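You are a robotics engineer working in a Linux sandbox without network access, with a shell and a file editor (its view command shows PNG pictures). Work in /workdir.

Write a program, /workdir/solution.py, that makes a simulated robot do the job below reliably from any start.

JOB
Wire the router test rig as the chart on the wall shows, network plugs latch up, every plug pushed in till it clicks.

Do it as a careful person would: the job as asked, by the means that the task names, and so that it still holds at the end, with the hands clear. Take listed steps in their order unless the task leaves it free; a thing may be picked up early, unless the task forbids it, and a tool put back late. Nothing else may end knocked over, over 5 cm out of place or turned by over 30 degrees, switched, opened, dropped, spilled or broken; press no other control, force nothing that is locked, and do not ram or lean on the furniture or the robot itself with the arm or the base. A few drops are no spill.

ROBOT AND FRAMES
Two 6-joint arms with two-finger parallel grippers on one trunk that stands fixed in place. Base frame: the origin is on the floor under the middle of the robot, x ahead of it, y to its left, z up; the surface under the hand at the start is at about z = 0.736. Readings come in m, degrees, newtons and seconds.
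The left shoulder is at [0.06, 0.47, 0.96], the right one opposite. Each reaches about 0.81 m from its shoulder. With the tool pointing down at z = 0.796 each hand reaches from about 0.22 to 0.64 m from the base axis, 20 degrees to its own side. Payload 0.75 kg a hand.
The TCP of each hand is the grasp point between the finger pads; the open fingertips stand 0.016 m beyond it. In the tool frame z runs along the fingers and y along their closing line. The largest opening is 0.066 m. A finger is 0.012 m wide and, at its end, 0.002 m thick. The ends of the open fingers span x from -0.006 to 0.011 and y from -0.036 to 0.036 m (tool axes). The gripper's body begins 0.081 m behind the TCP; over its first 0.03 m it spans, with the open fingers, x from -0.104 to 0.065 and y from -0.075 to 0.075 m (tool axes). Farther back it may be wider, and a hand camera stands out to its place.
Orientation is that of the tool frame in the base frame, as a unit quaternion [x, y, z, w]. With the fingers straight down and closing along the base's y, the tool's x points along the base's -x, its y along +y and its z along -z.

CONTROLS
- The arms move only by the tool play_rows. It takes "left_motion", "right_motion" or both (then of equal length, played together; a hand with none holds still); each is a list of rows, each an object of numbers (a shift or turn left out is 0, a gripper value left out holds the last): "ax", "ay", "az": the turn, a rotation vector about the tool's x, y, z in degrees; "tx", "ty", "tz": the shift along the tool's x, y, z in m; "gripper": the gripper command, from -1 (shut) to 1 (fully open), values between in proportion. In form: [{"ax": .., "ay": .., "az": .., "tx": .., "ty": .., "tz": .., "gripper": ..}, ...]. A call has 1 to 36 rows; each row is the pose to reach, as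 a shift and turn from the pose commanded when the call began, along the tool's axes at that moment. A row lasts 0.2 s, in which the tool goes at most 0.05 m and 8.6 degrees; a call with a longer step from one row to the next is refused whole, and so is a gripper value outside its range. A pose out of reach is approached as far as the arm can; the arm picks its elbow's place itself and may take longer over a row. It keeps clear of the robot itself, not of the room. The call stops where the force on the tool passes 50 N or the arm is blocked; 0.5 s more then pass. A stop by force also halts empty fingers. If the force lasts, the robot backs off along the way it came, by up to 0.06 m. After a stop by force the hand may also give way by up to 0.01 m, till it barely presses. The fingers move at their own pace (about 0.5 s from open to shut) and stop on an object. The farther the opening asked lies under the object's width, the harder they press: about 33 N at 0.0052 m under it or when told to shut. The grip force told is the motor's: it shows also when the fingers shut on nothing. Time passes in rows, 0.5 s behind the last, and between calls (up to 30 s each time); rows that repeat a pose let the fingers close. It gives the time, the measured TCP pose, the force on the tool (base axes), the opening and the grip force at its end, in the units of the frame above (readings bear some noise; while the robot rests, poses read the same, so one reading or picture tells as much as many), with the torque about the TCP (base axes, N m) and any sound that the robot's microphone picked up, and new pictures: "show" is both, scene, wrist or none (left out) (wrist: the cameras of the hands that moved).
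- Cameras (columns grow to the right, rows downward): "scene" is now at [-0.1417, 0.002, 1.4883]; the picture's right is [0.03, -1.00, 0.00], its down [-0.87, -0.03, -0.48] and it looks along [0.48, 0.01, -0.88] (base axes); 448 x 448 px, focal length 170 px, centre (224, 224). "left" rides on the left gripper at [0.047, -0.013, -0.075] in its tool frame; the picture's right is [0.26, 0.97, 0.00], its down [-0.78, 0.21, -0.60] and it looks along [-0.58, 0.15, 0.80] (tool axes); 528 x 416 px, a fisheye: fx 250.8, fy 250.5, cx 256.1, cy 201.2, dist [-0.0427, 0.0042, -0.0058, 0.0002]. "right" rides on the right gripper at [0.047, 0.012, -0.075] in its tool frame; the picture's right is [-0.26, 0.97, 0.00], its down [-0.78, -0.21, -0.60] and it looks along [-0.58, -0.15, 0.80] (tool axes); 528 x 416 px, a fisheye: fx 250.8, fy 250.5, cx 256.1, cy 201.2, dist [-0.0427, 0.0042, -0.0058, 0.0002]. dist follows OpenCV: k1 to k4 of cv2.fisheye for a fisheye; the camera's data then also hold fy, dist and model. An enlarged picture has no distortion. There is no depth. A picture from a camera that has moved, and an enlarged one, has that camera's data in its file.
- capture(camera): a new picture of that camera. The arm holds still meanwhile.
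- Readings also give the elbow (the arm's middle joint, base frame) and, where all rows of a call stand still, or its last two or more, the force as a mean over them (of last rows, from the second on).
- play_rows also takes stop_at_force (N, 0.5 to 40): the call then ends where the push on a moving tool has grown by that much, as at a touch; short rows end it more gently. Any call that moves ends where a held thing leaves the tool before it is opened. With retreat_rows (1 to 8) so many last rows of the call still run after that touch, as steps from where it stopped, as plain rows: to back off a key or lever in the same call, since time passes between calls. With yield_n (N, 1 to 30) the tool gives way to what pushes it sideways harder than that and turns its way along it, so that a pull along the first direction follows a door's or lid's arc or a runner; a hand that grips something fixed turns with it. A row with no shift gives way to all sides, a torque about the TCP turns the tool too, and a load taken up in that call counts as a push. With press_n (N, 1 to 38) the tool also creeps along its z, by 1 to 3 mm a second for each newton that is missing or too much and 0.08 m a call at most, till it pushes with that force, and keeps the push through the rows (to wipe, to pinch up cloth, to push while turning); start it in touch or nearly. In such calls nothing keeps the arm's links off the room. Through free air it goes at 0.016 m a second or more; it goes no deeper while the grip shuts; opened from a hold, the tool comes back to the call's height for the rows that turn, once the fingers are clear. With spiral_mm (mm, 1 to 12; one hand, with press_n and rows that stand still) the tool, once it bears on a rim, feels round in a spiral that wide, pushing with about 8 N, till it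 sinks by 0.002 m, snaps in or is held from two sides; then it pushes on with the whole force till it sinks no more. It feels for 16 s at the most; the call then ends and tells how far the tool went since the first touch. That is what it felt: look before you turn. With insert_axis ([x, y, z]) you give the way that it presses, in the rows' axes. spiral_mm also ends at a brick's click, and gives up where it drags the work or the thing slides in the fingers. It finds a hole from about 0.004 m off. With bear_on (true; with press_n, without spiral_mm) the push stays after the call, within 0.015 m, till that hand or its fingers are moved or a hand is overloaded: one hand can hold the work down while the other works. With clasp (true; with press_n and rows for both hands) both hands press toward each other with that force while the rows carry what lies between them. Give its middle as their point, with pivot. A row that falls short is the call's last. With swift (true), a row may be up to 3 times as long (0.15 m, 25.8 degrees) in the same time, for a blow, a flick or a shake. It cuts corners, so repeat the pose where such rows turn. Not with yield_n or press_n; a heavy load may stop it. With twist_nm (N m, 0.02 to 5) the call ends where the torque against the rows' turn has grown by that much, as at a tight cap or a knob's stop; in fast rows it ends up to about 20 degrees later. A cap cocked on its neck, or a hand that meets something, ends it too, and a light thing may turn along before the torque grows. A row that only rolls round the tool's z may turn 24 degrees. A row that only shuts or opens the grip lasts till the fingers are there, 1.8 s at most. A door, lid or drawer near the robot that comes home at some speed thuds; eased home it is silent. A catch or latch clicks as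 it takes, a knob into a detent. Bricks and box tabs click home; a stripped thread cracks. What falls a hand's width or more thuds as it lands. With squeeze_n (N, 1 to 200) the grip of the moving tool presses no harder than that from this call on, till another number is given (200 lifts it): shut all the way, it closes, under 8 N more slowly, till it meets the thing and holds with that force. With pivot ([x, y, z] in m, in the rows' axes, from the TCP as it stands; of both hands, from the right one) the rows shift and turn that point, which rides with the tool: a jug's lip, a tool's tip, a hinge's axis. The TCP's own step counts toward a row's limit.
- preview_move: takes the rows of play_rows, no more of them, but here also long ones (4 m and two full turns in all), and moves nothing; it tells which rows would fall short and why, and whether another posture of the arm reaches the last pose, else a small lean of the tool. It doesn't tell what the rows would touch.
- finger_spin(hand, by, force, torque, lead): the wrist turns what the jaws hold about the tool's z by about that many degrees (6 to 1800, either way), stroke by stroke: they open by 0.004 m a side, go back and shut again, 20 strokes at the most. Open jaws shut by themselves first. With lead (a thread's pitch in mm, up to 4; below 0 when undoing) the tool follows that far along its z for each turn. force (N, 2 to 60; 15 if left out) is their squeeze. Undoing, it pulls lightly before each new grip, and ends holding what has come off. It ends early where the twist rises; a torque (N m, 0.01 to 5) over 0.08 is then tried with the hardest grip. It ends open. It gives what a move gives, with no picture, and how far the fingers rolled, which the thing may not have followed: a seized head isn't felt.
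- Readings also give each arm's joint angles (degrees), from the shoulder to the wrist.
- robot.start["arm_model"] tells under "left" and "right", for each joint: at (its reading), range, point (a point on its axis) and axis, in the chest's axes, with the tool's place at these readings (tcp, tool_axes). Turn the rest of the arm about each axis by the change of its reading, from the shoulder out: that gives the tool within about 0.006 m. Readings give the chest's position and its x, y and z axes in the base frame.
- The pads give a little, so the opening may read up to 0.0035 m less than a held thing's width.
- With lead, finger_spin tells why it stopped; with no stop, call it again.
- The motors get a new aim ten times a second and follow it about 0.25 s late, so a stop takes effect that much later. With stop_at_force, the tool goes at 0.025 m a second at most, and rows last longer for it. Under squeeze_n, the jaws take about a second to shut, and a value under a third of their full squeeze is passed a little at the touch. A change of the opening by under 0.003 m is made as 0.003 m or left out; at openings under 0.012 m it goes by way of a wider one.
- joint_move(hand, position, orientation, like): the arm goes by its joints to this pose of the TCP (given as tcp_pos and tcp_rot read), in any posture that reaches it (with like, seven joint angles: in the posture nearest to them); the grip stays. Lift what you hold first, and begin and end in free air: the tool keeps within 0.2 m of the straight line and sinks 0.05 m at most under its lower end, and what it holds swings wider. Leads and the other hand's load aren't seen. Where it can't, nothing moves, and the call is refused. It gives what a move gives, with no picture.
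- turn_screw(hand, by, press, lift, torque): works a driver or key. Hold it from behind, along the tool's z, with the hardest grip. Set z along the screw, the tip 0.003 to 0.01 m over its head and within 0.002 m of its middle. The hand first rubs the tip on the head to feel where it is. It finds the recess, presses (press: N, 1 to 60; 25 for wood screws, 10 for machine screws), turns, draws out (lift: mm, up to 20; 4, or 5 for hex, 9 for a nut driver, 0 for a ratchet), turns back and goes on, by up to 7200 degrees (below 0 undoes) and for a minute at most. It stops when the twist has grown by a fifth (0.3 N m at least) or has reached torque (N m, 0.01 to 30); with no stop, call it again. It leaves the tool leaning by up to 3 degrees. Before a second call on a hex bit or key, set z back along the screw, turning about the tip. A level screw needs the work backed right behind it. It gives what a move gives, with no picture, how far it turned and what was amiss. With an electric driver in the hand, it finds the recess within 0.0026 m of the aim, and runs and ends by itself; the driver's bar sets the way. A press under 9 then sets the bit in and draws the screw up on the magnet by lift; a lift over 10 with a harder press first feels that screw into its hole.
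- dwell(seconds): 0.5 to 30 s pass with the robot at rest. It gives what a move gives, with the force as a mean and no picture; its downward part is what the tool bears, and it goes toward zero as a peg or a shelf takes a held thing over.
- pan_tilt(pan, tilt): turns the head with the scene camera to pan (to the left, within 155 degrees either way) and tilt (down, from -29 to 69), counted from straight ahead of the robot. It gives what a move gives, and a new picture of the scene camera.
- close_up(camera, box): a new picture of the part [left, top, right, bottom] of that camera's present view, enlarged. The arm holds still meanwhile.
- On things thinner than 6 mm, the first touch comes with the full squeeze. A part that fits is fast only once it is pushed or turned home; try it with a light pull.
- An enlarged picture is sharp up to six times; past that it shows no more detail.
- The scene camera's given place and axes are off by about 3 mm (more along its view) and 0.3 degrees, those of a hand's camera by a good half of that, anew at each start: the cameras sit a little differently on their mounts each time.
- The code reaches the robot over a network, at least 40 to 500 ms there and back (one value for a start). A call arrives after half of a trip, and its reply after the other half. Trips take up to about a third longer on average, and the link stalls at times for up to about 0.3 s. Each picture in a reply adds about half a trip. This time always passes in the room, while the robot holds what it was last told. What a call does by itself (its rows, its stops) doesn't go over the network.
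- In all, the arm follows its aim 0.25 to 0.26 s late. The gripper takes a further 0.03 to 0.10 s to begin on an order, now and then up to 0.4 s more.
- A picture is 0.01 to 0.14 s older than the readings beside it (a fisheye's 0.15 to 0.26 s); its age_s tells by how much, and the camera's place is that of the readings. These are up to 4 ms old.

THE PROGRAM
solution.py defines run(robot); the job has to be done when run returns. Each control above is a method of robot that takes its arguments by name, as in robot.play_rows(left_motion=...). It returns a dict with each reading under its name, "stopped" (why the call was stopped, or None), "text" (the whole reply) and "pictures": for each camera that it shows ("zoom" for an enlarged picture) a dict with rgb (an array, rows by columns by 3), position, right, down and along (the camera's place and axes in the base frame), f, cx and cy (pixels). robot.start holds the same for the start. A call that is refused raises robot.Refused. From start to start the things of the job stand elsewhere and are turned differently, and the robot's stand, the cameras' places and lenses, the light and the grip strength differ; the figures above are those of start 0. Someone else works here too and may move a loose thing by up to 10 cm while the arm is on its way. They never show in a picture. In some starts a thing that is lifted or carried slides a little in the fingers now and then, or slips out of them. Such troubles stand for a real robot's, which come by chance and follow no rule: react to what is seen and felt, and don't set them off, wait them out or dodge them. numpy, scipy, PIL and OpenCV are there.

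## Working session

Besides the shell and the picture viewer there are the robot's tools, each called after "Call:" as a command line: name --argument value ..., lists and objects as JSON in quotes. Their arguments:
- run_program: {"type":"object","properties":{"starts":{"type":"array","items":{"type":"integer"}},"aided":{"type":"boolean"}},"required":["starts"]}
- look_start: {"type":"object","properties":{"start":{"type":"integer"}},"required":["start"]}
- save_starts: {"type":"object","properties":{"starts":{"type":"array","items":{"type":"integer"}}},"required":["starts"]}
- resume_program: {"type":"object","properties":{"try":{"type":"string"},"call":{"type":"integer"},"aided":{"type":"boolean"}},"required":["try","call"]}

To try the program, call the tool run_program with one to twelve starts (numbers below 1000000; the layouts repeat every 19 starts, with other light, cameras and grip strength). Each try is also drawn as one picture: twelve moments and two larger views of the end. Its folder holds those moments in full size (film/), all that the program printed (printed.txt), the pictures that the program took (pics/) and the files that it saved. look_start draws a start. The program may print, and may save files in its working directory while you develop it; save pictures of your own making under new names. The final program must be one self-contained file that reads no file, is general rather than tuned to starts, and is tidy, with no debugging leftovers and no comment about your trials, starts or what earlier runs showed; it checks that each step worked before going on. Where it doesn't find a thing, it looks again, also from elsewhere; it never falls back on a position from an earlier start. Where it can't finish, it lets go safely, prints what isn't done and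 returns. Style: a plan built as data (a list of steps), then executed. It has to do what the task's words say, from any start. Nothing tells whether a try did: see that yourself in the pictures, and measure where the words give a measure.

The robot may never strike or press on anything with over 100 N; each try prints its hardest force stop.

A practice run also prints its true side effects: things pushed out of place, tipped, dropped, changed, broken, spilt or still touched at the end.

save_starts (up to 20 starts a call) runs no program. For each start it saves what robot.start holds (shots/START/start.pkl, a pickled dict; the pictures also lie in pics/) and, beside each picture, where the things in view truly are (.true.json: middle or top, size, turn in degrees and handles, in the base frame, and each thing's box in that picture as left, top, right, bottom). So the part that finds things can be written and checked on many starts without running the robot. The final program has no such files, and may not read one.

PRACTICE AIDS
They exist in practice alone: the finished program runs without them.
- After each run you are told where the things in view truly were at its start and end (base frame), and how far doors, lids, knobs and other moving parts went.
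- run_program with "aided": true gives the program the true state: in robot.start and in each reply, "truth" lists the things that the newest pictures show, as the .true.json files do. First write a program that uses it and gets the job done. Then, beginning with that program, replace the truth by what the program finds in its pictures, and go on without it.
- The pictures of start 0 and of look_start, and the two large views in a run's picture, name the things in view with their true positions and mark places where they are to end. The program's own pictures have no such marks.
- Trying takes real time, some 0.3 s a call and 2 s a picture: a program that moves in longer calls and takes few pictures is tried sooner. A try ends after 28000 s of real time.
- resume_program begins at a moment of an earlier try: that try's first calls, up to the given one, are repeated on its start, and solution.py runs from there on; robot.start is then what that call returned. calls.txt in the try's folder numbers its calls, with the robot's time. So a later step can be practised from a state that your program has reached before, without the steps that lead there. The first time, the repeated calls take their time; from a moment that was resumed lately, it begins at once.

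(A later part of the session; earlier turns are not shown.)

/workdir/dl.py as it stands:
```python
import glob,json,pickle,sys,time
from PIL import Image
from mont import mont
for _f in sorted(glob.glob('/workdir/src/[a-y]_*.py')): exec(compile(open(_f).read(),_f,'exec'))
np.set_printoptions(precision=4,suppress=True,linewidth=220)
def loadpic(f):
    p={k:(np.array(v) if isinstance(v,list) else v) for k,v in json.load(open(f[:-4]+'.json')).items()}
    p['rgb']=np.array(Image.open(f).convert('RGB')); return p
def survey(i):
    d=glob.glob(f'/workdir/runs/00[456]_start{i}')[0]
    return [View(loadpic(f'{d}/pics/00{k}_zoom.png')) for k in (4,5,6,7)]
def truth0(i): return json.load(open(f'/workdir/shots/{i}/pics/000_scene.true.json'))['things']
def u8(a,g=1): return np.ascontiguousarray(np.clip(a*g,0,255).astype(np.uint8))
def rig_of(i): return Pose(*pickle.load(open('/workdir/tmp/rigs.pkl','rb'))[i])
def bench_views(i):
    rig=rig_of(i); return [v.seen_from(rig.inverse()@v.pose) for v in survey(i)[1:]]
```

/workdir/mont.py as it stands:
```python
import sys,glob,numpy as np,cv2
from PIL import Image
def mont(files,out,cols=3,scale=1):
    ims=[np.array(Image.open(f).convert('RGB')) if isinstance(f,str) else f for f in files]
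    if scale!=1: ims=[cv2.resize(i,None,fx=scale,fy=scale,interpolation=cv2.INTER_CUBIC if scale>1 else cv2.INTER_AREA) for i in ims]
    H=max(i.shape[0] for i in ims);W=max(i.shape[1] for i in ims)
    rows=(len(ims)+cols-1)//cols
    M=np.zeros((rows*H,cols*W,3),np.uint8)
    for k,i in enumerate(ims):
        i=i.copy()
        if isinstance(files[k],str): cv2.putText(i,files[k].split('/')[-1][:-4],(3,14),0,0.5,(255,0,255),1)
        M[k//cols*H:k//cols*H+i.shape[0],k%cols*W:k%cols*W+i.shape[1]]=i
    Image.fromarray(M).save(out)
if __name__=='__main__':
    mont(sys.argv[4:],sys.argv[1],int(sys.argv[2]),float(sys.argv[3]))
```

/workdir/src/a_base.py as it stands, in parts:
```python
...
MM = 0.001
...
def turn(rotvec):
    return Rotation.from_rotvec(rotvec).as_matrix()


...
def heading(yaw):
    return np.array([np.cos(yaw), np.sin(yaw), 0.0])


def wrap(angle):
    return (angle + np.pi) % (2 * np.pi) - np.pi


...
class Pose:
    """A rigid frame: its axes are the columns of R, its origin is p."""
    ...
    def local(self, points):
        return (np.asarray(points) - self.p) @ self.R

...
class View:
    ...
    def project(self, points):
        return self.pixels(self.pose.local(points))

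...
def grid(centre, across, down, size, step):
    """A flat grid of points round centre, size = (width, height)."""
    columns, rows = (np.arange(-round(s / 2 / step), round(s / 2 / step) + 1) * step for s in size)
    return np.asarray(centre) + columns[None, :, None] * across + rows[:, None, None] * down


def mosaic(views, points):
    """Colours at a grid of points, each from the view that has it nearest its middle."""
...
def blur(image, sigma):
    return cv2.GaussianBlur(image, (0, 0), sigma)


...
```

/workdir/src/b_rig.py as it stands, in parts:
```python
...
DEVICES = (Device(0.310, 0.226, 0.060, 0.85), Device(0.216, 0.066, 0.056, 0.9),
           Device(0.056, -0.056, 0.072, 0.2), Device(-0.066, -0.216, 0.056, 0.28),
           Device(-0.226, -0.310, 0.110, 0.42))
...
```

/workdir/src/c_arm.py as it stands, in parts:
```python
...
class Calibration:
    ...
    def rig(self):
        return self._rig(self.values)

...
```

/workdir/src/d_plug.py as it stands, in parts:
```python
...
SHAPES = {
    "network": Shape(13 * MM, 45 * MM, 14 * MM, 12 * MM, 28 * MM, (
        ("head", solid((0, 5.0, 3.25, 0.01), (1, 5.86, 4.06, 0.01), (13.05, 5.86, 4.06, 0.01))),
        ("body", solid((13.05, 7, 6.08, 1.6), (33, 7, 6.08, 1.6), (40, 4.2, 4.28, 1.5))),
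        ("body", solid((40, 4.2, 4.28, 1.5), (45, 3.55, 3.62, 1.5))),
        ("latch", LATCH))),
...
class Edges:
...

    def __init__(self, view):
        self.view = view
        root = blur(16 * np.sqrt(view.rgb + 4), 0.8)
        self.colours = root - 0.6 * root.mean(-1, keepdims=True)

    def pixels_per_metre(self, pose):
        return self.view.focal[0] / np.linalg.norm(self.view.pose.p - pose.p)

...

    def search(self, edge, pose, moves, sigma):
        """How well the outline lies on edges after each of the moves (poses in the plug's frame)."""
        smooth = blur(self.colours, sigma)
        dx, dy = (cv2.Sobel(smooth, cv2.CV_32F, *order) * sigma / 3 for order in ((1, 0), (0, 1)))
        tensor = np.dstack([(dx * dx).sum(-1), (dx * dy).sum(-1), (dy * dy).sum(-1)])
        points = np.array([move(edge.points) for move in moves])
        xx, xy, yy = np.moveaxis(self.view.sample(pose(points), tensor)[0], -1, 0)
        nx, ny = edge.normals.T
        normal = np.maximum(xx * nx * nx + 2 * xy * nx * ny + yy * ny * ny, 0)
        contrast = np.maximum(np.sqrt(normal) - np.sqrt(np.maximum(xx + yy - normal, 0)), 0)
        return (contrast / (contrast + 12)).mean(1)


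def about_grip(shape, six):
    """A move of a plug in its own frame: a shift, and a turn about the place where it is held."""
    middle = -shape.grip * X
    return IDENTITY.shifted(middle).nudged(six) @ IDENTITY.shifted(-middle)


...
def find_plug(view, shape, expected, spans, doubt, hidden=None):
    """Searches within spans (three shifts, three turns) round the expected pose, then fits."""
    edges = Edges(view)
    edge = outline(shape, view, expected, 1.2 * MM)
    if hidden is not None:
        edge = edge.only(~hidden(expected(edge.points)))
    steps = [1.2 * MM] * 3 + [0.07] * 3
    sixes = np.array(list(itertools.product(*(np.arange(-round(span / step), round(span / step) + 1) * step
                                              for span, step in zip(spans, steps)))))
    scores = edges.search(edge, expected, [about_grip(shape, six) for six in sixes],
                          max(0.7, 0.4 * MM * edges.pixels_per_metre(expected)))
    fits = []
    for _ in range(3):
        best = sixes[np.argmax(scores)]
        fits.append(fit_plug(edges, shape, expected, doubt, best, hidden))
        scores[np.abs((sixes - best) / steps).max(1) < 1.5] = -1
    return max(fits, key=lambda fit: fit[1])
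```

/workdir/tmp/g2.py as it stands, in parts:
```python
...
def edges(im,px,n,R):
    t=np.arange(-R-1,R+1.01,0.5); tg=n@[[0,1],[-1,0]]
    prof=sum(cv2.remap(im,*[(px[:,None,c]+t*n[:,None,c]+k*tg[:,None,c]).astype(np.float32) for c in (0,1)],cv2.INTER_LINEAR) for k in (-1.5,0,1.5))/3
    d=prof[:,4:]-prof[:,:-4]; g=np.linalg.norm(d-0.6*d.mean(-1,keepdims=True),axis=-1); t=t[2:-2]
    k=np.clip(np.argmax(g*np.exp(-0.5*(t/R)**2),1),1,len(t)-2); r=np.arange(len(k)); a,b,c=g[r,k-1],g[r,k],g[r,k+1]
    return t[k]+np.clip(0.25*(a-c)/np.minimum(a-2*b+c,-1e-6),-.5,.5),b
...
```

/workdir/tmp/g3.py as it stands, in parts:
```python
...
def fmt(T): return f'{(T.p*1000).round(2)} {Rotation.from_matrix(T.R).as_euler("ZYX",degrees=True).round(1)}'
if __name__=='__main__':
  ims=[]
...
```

View /workdir/tmp/a.png

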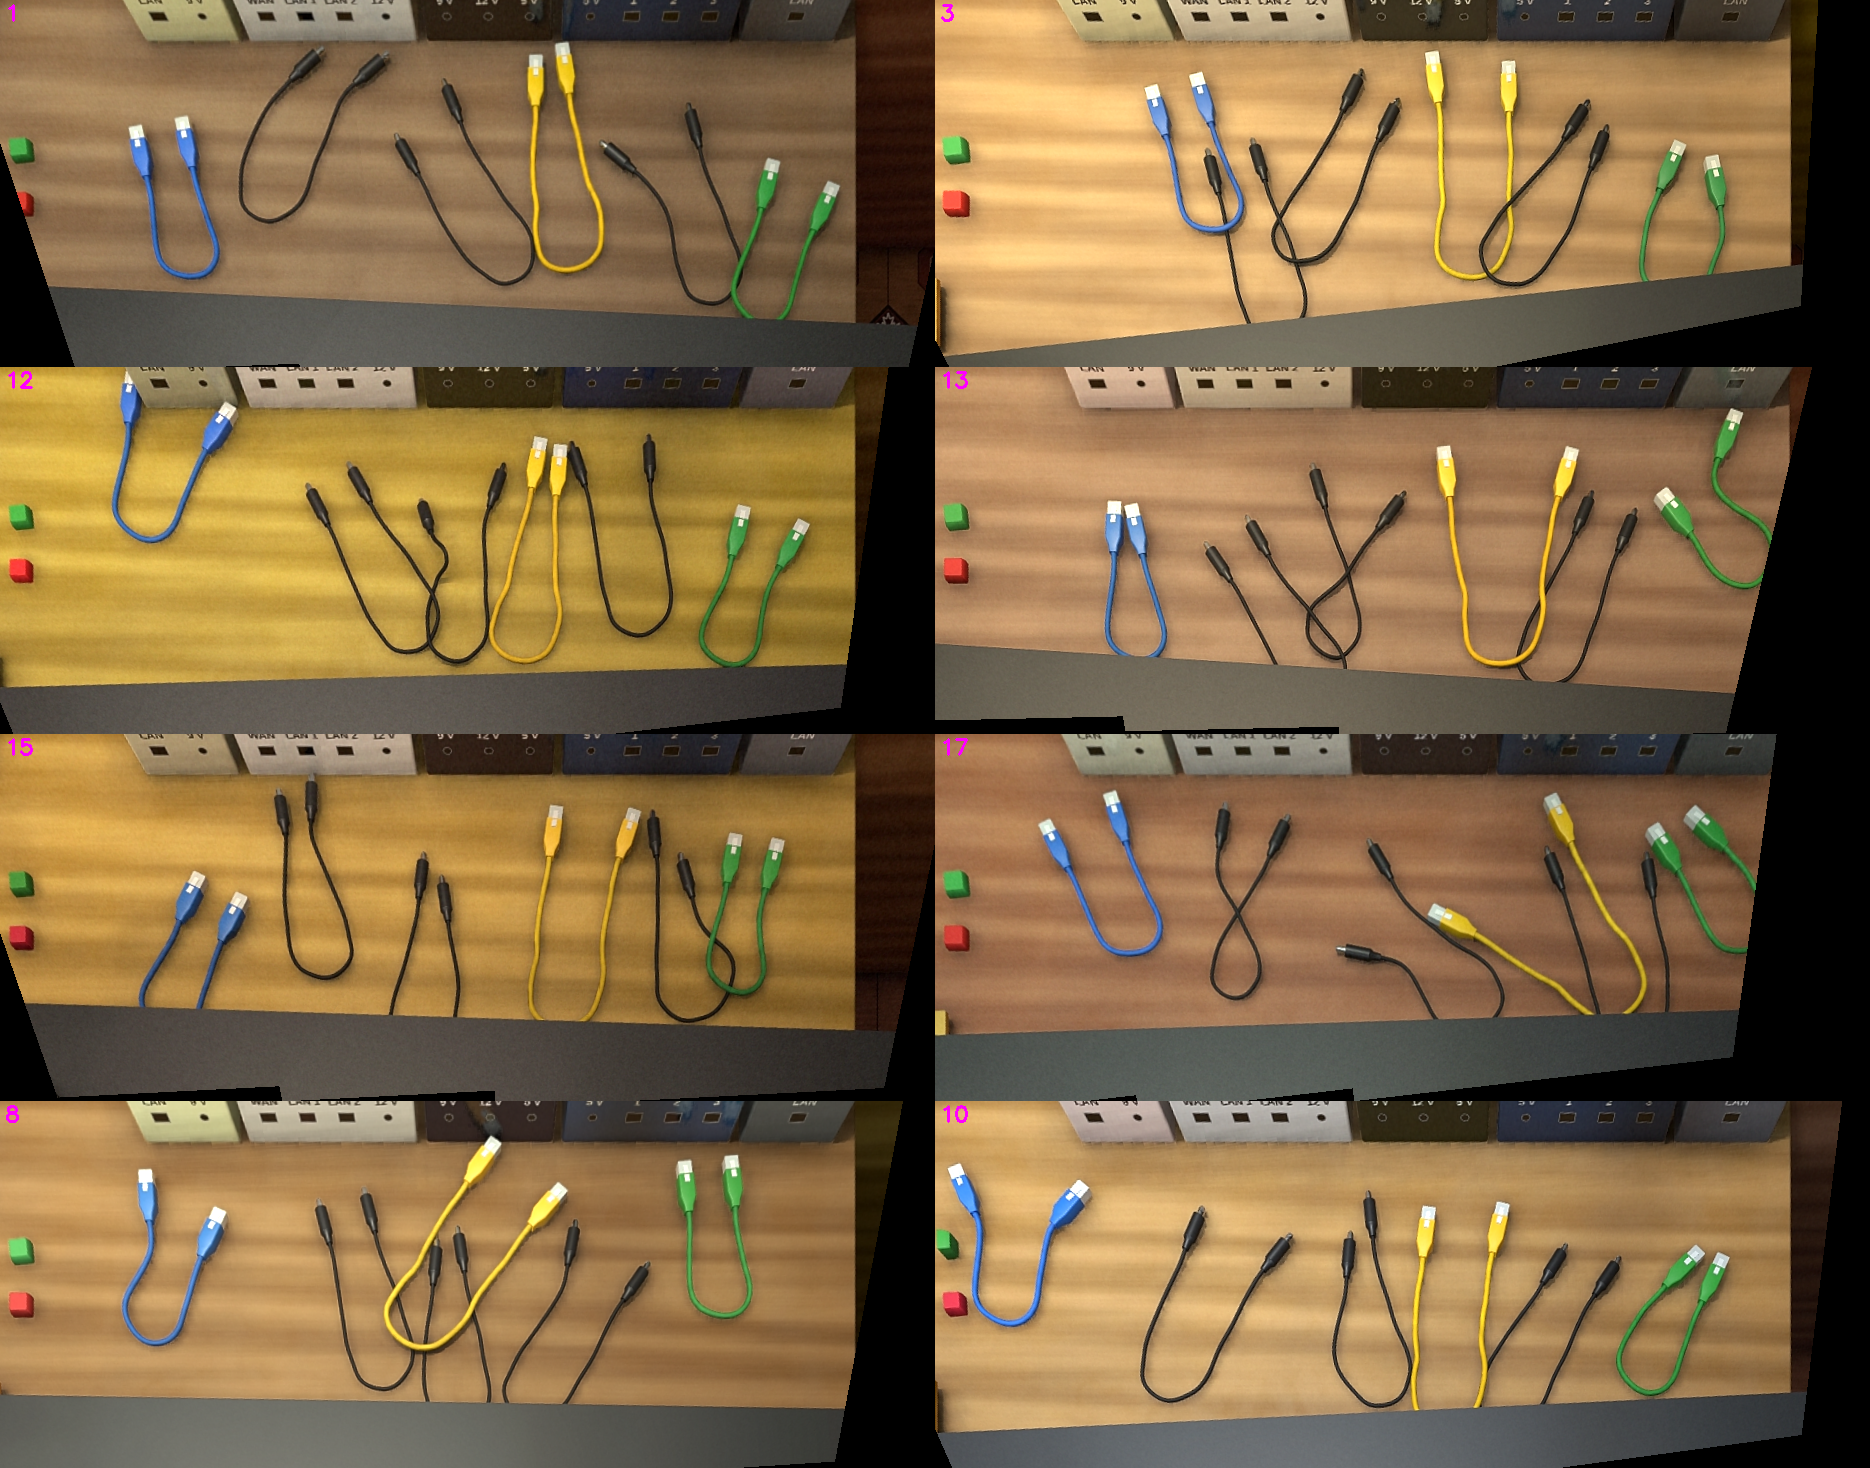

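```bash
cd /workdir; cat > src/f_bench.py <<'EOF'


# ---------------------------------------------------------------- the leads on the bench

COLOURS = ("blue", "green", "yellow", "black")


def kind_of(colour):
    return "power" if colour == "black" else "network"


def yaw_of(pose):
    return np.arctan2(pose.R[1, 0], pose.R[0, 0])


def ramp(values, low, high):
    return np.clip((values - low) / (high - low), 0, 1).astype(np.float32)


def disc(diameter):
    return cv2.getStructuringElement(cv2.MORPH_ELLIPSE, (diameter, diameter))


def within_devices(points, margin=0.0):
    return ((points[..., 0] > -margin) & (points[..., 1] < DEVICES[0].left + margin)
            & (points[..., 1] > DEVICES[-1].right - margin))


@dataclass(eq=False)
class Plug:
    colour: str
    pose: Pose
    score: float = 1.0
    socket: Socket = None

    @property
    def shape(self):
        return SHAPES[kind_of(self.colour)]

    @property
    def middle(self):
        return self.pose(-self.shape.length / 2 * X)

    @property
    def collar(self):
        return self.pose(-self.shape.length * X)


class Bench:
    """Maps of what lies on the bench, from the head camera's views, in cells of a millimetre."""
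    LEVEL = 4 * MM

    def __init__(self, views):
        self.views = views
        self.points = grid([-0.14, 0.03, self.LEVEL], -Y, -X, (0.96, 0.42), MM)
        self.rgb, seen = mosaic(views, self.points)
        logs = np.log(blur(self.rgb, 0.6) + 8)
        red, green, blue = np.moveaxis(logs, -1, 0)
        middle = seen & (np.abs(self.points[..., :2] - [-0.09, 0.0]) < [0.07, 0.3]).all(-1)
        off = logs - np.median(logs[middle], 0)
        hue = np.linalg.norm(off - off.mean(-1, keepdims=True), axis=-1)
        wood = seen & (hue < 0.17) & (np.abs(off.mean(-1)) < 0.55) & ~within_devices(self.points)
        weight = cv2.erode(wood.astype(np.float32), disc(5))
        ground = (blur(logs * weight[..., None], 10) + 1e-3 * np.median(logs[middle], 0)) / (blur(weight, 10) + 1e-3)[..., None]
        over = logs - ground
        self.hidden = cv2.morphologyEx((~wood).astype(np.uint8), cv2.MORPH_OPEN, disc(31)) > 0
        self.maps = {"blue": ramp(blue - np.maximum(red, green), 0.1, 0.35),
                     "green": ramp(green - np.maximum(red, blue), 0.1, 0.35),
                     "yellow": ramp(over[..., :2].min(-1) - 0.6 * over[..., 2], 0.07, 0.25) * (over[..., 0] > -0.15)}
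        coloured = np.maximum(self.maps["blue"], self.maps["green"])
        self.maps["black"] = ramp(ground.max(-1) - logs.max(-1), 0.35, 0.9) * (1 - coloured) * ~self.hidden
        self.maps["grey"] = ramp(over[..., 2] - over[..., 0], 0.15, 0.4) * ramp(over[..., 2], 0.0, 0.25) * (1 - coloured)

    def cells(self, points):
        """Where points at any height show in the maps: column and row."""
        eye = self.views[0].pose.p
        flat = eye + (points - eye) * ((self.LEVEL - eye[2]) / (points[..., 2:] - eye[2]))
        return ((self.points[0, 0] - flat)[..., 1::-1] / MM).astype(np.float32)

    def at(self, image, points):
        cells = self.cells(np.asarray(points))
        return ndimage.map_coordinates(image, [cells[..., 1], cells[..., 0]], order=1, mode="nearest")

    def likeness(self, colour, pose):
        """How much the maps show a plug of this colour at this pose, up to 1."""
        shape = SHAPES[kind_of(colour)]

        def mean(name, backs, sides, up=0.0):
            return self.at(self.maps[name], pose([[-b * MM, s * MM, up] for b in backs for s in sides])).mean()

        top = shape.height / 3
        if colour == "black":
            body = mean(colour, range(12, 32, 3), (-3.5, 0, 3.5))
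            ends = mean(colour, range(34, 50, 3), (0,)) - mean(colour, (-6, -3, 0), (0,))
            ends -= mean(colour, (2, 5), (-5.5, 5.5)) + 0.5 * mean(colour, (40, 44), (-7, 7))
        else:
            body = mean(colour, range(23, 36, 3), (-4, 0, 4), top)
            ends = mean("grey", (2, 5, 8), (-3, 0, 3), top) - mean(colour, (2, 5, 8), (-3, 0, 3), top)
        beside = min(mean(colour, range(14, 32, 4), (side * (shape.width / 2 / MM + 5),)) for side in (-1, 1))
        return 0.55 * body + 0.45 * ends - 0.4 * beside

    def candidates(self, colour, count):
        """Rough poses of plug-sized patches of a colour."""
        shape, small = SHAPES[kind_of(colour)], cv2.resize(self.maps[colour], None, fx=0.5, fy=0.5, interpolation=cv2.INTER_AREA)
        kernel_points = grid(np.zeros(3), -Y, -X, (0.048, 0.048), 2 * MM)
        yaws, responses = np.arange(0, np.pi, np.pi / 18), []
        for yaw in yaws:
            along, across = np.abs(kernel_points @ heading(yaw)), np.abs(kernel_points @ heading(yaw + np.pi / 2))
            body = ramp(along, 13 * MM, 11 * MM) * ramp(across, shape.width / 2 + MM, shape.width / 2 - MM)
            beside = (along < 12 * MM) * (np.abs(across - shape.width / 2 - 4 * MM) < 2 * MM)
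            responses.append(cv2.filter2D(small, -1, body / body.sum() - 0.35 * beside / beside.sum()))
        best, places = np.max(responses, 0), self.points[1::2, 1::2] + [0.5 * MM, 0.5 * MM, 0]
        best = best[:places.shape[0], :places.shape[1]] * ~within_devices(places, -8 * MM)
        for _ in range(count):
            row, column = np.unravel_index(np.argmax(best), best.shape)
            if best[row, column] < 0.35:
                return
            yaw = yaws[np.argmax([response[row, column] for response in responses])]
            yield places[row, column] * [1, 1, 0] + shape.height / 2 * Z, yaw
            off = places - places[row, column]
            best[(np.abs(off @ heading(yaw)) < 16 * MM) & (np.abs(off @ heading(yaw + np.pi / 2)) < 7 * MM)] = 0

    def loose_plugs(self, colour, count, seated):
        """The likeliest plugs of a colour, besides those that sit in sockets."""
        shape, found = SHAPES[kind_of(colour)], []
        for place, yaw in self.candidates(colour, count + len(seated) + 4):
            view = min(self.views, key=lambda v: np.abs(v.project(place) - np.array(v.rgb.shape[1::-1]) / 2).max())
            fits = []
            for way in (yaw, yaw + np.pi):
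                rough = Pose(turn(way * Z), place + (shape.head + 13 * MM) * heading(way))
                pose, share = find_plug(view, shape, rough, [5 * MM, 2.4 * MM, 0, 0, 0, 0.14],
                                        np.array([8 * MM, 5 * MM, 0.5 * MM, 0.01, 0.02, 0.2]))
                fits.append(Plug(colour, pose, 0.65 * self.likeness(colour, pose) + 0.35 * share))
            found.append(max(fits, key=lambda plug: plug.score))
        plugs = []
        for plug in sorted(found, key=lambda plug: -plug.score):
            near = [np.linalg.norm(self.cells(plug.middle) - self.cells(other.middle)) for other in plugs + seated]
            if plug.score > 0.4 and min(near, default=99) > 10:
                plugs.append(plug)
        return plugs[:count]
EOF
python3 - <<'EOF'
s=open('/workdir/src/d_plug.py').read()
s=s.replace('''    def __init__(self, view):
        self.view = view
        root = blur(16 * np.sqrt(view.rgb + 4), 0.8)
        self.colours = root - 0.6 * root.mean(-1, keepdims=True)
''','''    def __init__(self, view):
        self.view = view
        root = blur(16 * np.sqrt(view.rgb + 4), 0.8)
        self.colours = root - 0.6 * root.mean(-1, keepdims=True)
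''')
s=s.replace('''        points = np.array([move(edge.points) for move in moves])
''','''        middle = -shape.grip * X
        points = (edge.points - middle) @ turn(-sixes[:, 3:]) + (middle + sixes[:, None, :3])
''').replace("def search(self, edge, pose, moves, sigma):","def search(self, shape, edge, pose, sixes, sigma):").replace("after each of the moves (poses in the plug's frame)","after each of these moves of the plug").replace('''edges.search(edge, expected, [about_grip(shape, six) for six in sixes],
                          max(0.7, 0.4 * MM * edges.pixels_per_metre(expected)))''','''edges.search(shape, edge, expected, sixes, max(0.7, 0.4 * MM * edges.pixels_per_metre(expected)))''')
open('/workdir/src/d_plug.py','w').write(s)
EOF
cat > tmp/p1.py <<'EOF'
from dl import *
def overlay(B,plugs,paths=()):
    im=u8(B.rgb,1.15)
    for p in plugs:
        a,b=B.cells(p.pose.p),B.cells(p.collar); cv2.arrowedLine(im,tuple(map(int,b)),tuple(map(int,a)),(255,0,255),1,cv2.LINE_AA,tipLength=0.2); cv2.putText(im,f'{p.score:.2f}',(int(a[0])-12,int(a[1])-5),0,0.35,(255,0,0),1)
    for k,p in enumerate(paths): cv2.polylines(im,[np.int32(p*16)],False,[(255,0,0),(0,255,255),(255,255,255)][k%3],1,cv2.LINE_AA,4)
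    return im
if __name__=='__main__':
  ims=[]; out={}
  for i in range(19):
    t0=time.time(); B=Bench(bench_views(i)); rig=rig_of(i); allp=[]; msg=''
    for c in COLOURS:
        n=6 if c=='black' else 2; P=B.loose_plugs(c,n+2,[]); allp+=P[:n]
        T=[t for t in truth0(i) if 'plug' in t['name'] and (c if c!='black' else 'power') in t['name']]
        E=[min((np.linalg.norm((rig(p.middle)-t['centre'])[:2])*1000,abs(np.degrees(wrap(yaw_of(rig@p.pose)-np.radians(t['yaw']+90))))) for p in P[:n]) for t in T]
        msg+=f' | {c[:3]} n={len(P)} min={min(p.score for p in P[:n]):.2f} nxt={P[n].score if len(P)>n else 0:.2f} e={max(e[0] for e in E):.0f},{max(e[1] for e in E):.0f}'
    print(i,msg,round(time.time()-t0,1)); out[i]=[(p.colour,p.pose.R,p.pose.p,p.score) for p in allp]
    if i in (12,15,13,17): ims+=[overlay(B,allp),u8(np.dstack([B.maps['yellow']+B.maps['grey']+0.5*B.maps['black'],B.maps['green']+B.maps['yellow']+B.maps['grey'],B.maps['blue']+B.maps['grey']+0.25*B.hidden]),255)]
  mont(ims,'tmp/a.png',2,1); pickle.dump(out,open('tmp/plugs.pkl','wb'))
EOF
python3 tmp/p1.py
```

```text
0  | blu n=3 min=1.00 nxt=0.45 e=3,0 | gre n=4 min=0.98 nxt=0.46 e=3,1 | yel n=4 min=0.95 nxt=0.47 e=3,1 | bla n=7 min=0.78 nxt=0.45 e=4,1 4.7
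1  | blu n=3 min=0.90 nxt=0.43 e=3,1 | gre n=4 min=0.95 nxt=0.46 e=4,0 | yel n=4 min=0.95 nxt=0.48 e=4,0 | bla n=7 min=0.66 nxt=0.47 e=4,1 4.7
2  | blu n=4 min=0.85 nxt=0.48 e=6,1 | gre n=4 min=0.90 nxt=0.47 e=5,1 | yel n=4 min=0.87 nxt=0.49 e=5,1 | bla n=8 min=0.63 nxt=0.49 e=6,1 4.7
3  | blu n=4 min=0.94 nxt=0.47 e=5,0 | gre n=4 min=0.96 nxt=0.49 e=5,0 | yel n=4 min=0.96 nxt=0.53 e=5,1 | bla n=8 min=0.83 nxt=0.54 e=5,1 4.8
4  | blu n=4 min=0.94 nxt=0.51 e=5,1 | gre n=3 min=0.97 nxt=0.41 e=4,2 | yel n=3 min=0.91 nxt=0.54 e=3,1 | bla n=8 min=0.71 nxt=0.50 e=4,2 4.8
5  | blu n=3 min=0.91 nxt=0.41 e=6,1 | gre n=4 min=0.95 nxt=0.46 e=6,1 | yel n=4 min=0.97 nxt=0.47 e=6,0 | bla n=8 min=0.83 nxt=0.41 e=6,1 5.0
6  | blu n=3 min=0.97 nxt=0.52 e=6,1 | gre n=4 min=0.96 nxt=0.46 e=2,0 | yel n=4 min=0.96 nxt=0.43 e=4,0 | bla n=7 min=0.57 nxt=0.52 e=60,34 5.0
7  | blu n=4 min=0.91 nxt=0.50 e=2,1 | gre n=4 min=0.98 nxt=0.46 e=4,0 | yel n=4 min=0.95 nxt=0.49 e=3,1 | bla n=8 min=0.83 nxt=0.53 e=3,0 5.0
8  | blu n=3 min=0.89 nxt=0.43 e=2,0 | gre n=4 min=0.98 nxt=0.49 e=4,0 | yel n=4 min=0.89 nxt=0.47 e=3,1 | bla n=8 min=0.74 nxt=0.47 e=3,1 4.9
9  | blu n=4 min=0.96 nxt=0.47 e=4,0 | gre n=4 min=0.97 nxt=0.47 e=4,1 | yel n=3 min=0.91 nxt=0.46 e=4,1 | bla n=6 min=0.61 nxt=0.00 e=5,0 4.9
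10  | blu n=4 min=0.93 nxt=0.43 e=3,0 | gre n=4 min=0.91 nxt=0.49 e=5,1 | yel n=4 min=0.97 nxt=0.49 e=4,0 | bla n=7 min=0.88 nxt=0.53 e=5,1 4.8
11  | blu n=3 min=0.95 nxt=0.52 e=4,1 | gre n=4 min=0.98 nxt=0.49 e=5,1 | yel n=4 min=0.93 nxt=0.46 e=4,1 | bla n=6 min=0.69 nxt=0.00 e=4,1 4.8
12  | blu n=4 min=0.89 nxt=0.64 e=7,0 | gre n=4 min=0.95 nxt=0.49 e=5,0 | yel n=4 min=0.95 nxt=0.52 e=6,1 | bla n=8 min=0.67 nxt=0.61 e=6,2 4.8
13  | blu n=4 min=0.82 nxt=0.46 e=6,1 | gre n=4 min=0.96 nxt=0.46 e=5,0 | yel n=4 min=0.95 nxt=0.49 e=6,0 | bla n=7 min=0.78 nxt=0.47 e=7,1 4.6
14  | blu n=2 min=0.92 nxt=0.00 e=2,0 | gre n=4 min=0.97 nxt=0.48 e=3,0 | yel n=4 min=0.92 nxt=0.50 e=3,1 | bla n=6 min=0.63 nxt=0.00 e=4,0 4.8
15  | blu n=2 min=0.94 nxt=0.00 e=5,0 | gre n=4 min=0.95 nxt=0.47 e=8,1 | yel n=4 min=0.90 nxt=0.47 e=7,1 | bla n=8 min=0.80 nxt=0.53 e=6,179 5.0
16  | blu n=4 min=0.95 nxt=0.45 e=2,0 | gre n=3 min=0.91 nxt=0.46 e=1,1 | yel n=3 min=0.95 nxt=0.44 e=1,1 | bla n=7 min=0.81 nxt=0.61 e=1,1 5.1
17  | blu n=4 min=0.95 nxt=0.47 e=3,0 | gre n=3 min=0.98 nxt=0.45 e=3,0 | yel n=4 min=0.96 nxt=0.45 e=3,1 | bla n=8 min=0.74 nxt=0.50 e=4,2 5.2
18  | blu n=4 min=0.93 nxt=0.44 e=11,0 | gre n=4 min=0.98 nxt=0.44 e=13,1 | yel n=2 min=0.97 nxt=0.00 e=13,1 | bla n=8 min=0.58 nxt=0.56 e=13,13 5.2
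```

View /workdir/tmp/a.png

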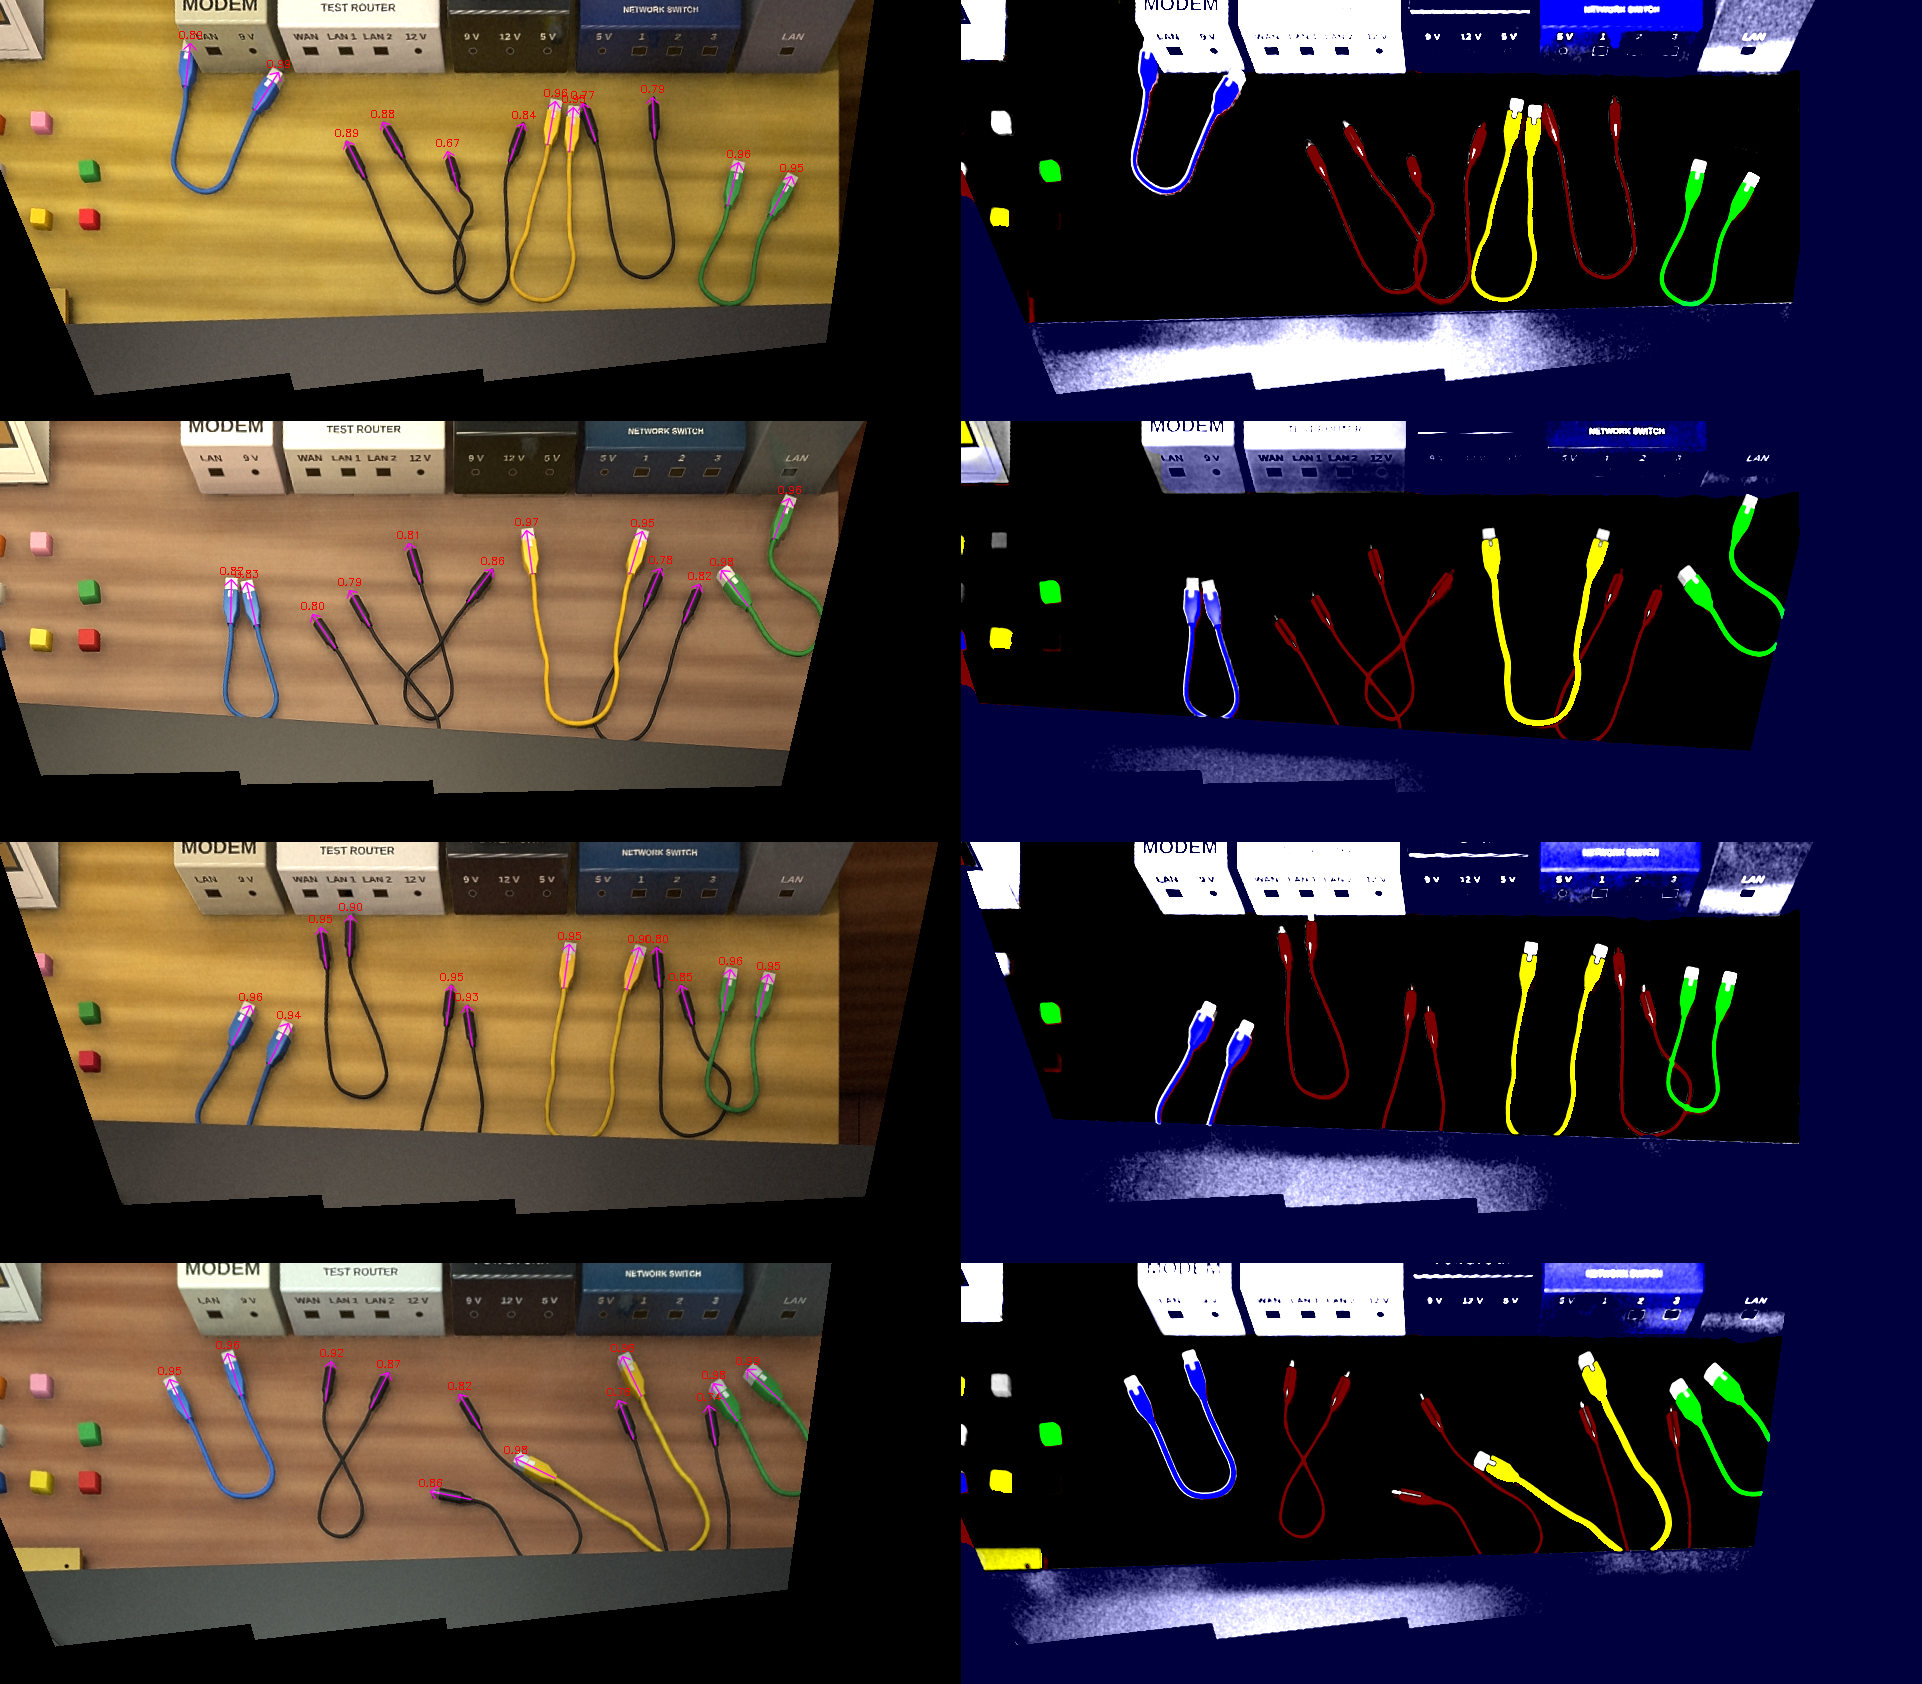

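```bash
cd /workdir; cat > tmp/p2.py <<'EOF'
from tmp.p1 import *
ims=[]
for i in map(int,sys.argv[1:]):
    B=Bench(bench_views(i)); P=B.loose_plugs('black',8,[]); rig=rig_of(i); im=overlay(B,P)
    for t in truth0(i):
        if t['name']=='power plug':
            c=rig.local(np.array(t['centre'])); c[2]=.0055; print(i,c.round(3),t['yaw'],t['tilt']); cv2.circle(im,tuple(map(int,B.cells(c))),3,(0,255,255),1)
    print([(round(p.score,2),round(B.likeness('black',p.pose),2)) for p in P])
    ims+=[cv2.resize(x[60:340,220:780],None,fx=1.65,fy=1.65) for x in (im,u8(np.dstack([B.maps['black']]*3),255))]
mont(ims,'tmp/a.png',2,1)
EOF
python3 tmp/p2.py 6 18 9 15
```

```text
6 [-0.057  0.169  0.006] -79.0 90
6 [-0.047  0.092  0.006] -99.0 90
6 [-0.087  0.068  0.006] -89.0 90
6 [-0.15   0.053  0.006] -55.0 90
[(np.float32(0.92), np.float32(0.89)), (np.float32(0.9), np.float32(0.89)), (np.float32(0.89), np.float32(0.84)), (np.float32(0.84), np.float32(0.76)), (np.float32(0.81), np.float32(0.75)), (np.float32(0.57), np.float32(0.46)), (np.float32(0.52), np.float32(0.31))]
18 [-0.064  0.156  0.006] -142.0 90
18 [-0.08   0.099  0.006] -117.0 90
18 [-0.036  0.065  0.006] -140.0 90
18 [-0.043  0.007  0.006] -136.0 90
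[(np.float32(0.85), np.float32(0.8)), (np.float32(0.8), np.float32(0.71)), (np.float32(0.79), np.float32(0.73)), (np.float32(0.78), np.float32(0.78)), (np.float32(0.76), np.float32(0.64)), (np.float32(0.58), np.float32(0.58)), (np.float32(0.56), np.float32(0.53)), (np.float32(0.49), np.float32(0.44))]
9 [-0.071  0.164  0.006] -98.0 90
9 [-0.072  0.122  0.006] -99.0 90
9 [-0.075  0.006  0.006] -122.0 85
9 [-0.094  0.03   0.006] -95.0 91
[(np.float32(0.88), np.float32(0.84)), (np.float32(0.87), np.float32(0.82)), (np.float32(0.82), np.float32(0.76)), (np.float32(0.8), np.float32(0.85)), (np.float32(0.76), np.float32(0.73)), (np.float32(0.61), np.float32(0.54))]
15 [-0.029  0.156  0.006] 91.0 90
15 [-0.04   0.182  0.006] 101.0 89
15 [-0.097  0.057  0.006] -95.0 90
15 [-0.118  0.036  0.006] -80.0 90
[(np.float32(0.95), np.float32(0.92)), (np.float32(0.95), np.float32(0.93)), (np.float32(0.93), np.float32(0.9)), (np.float32(0.9), np.float32(0.89)), (np.float32(0.85), np.float32(0.79)), (np.float32(0.8), np.float32(0.74)), (np.float32(0.53), np.float32(0.5)), (np.float32(0.51), np.float32(0.51))]
```

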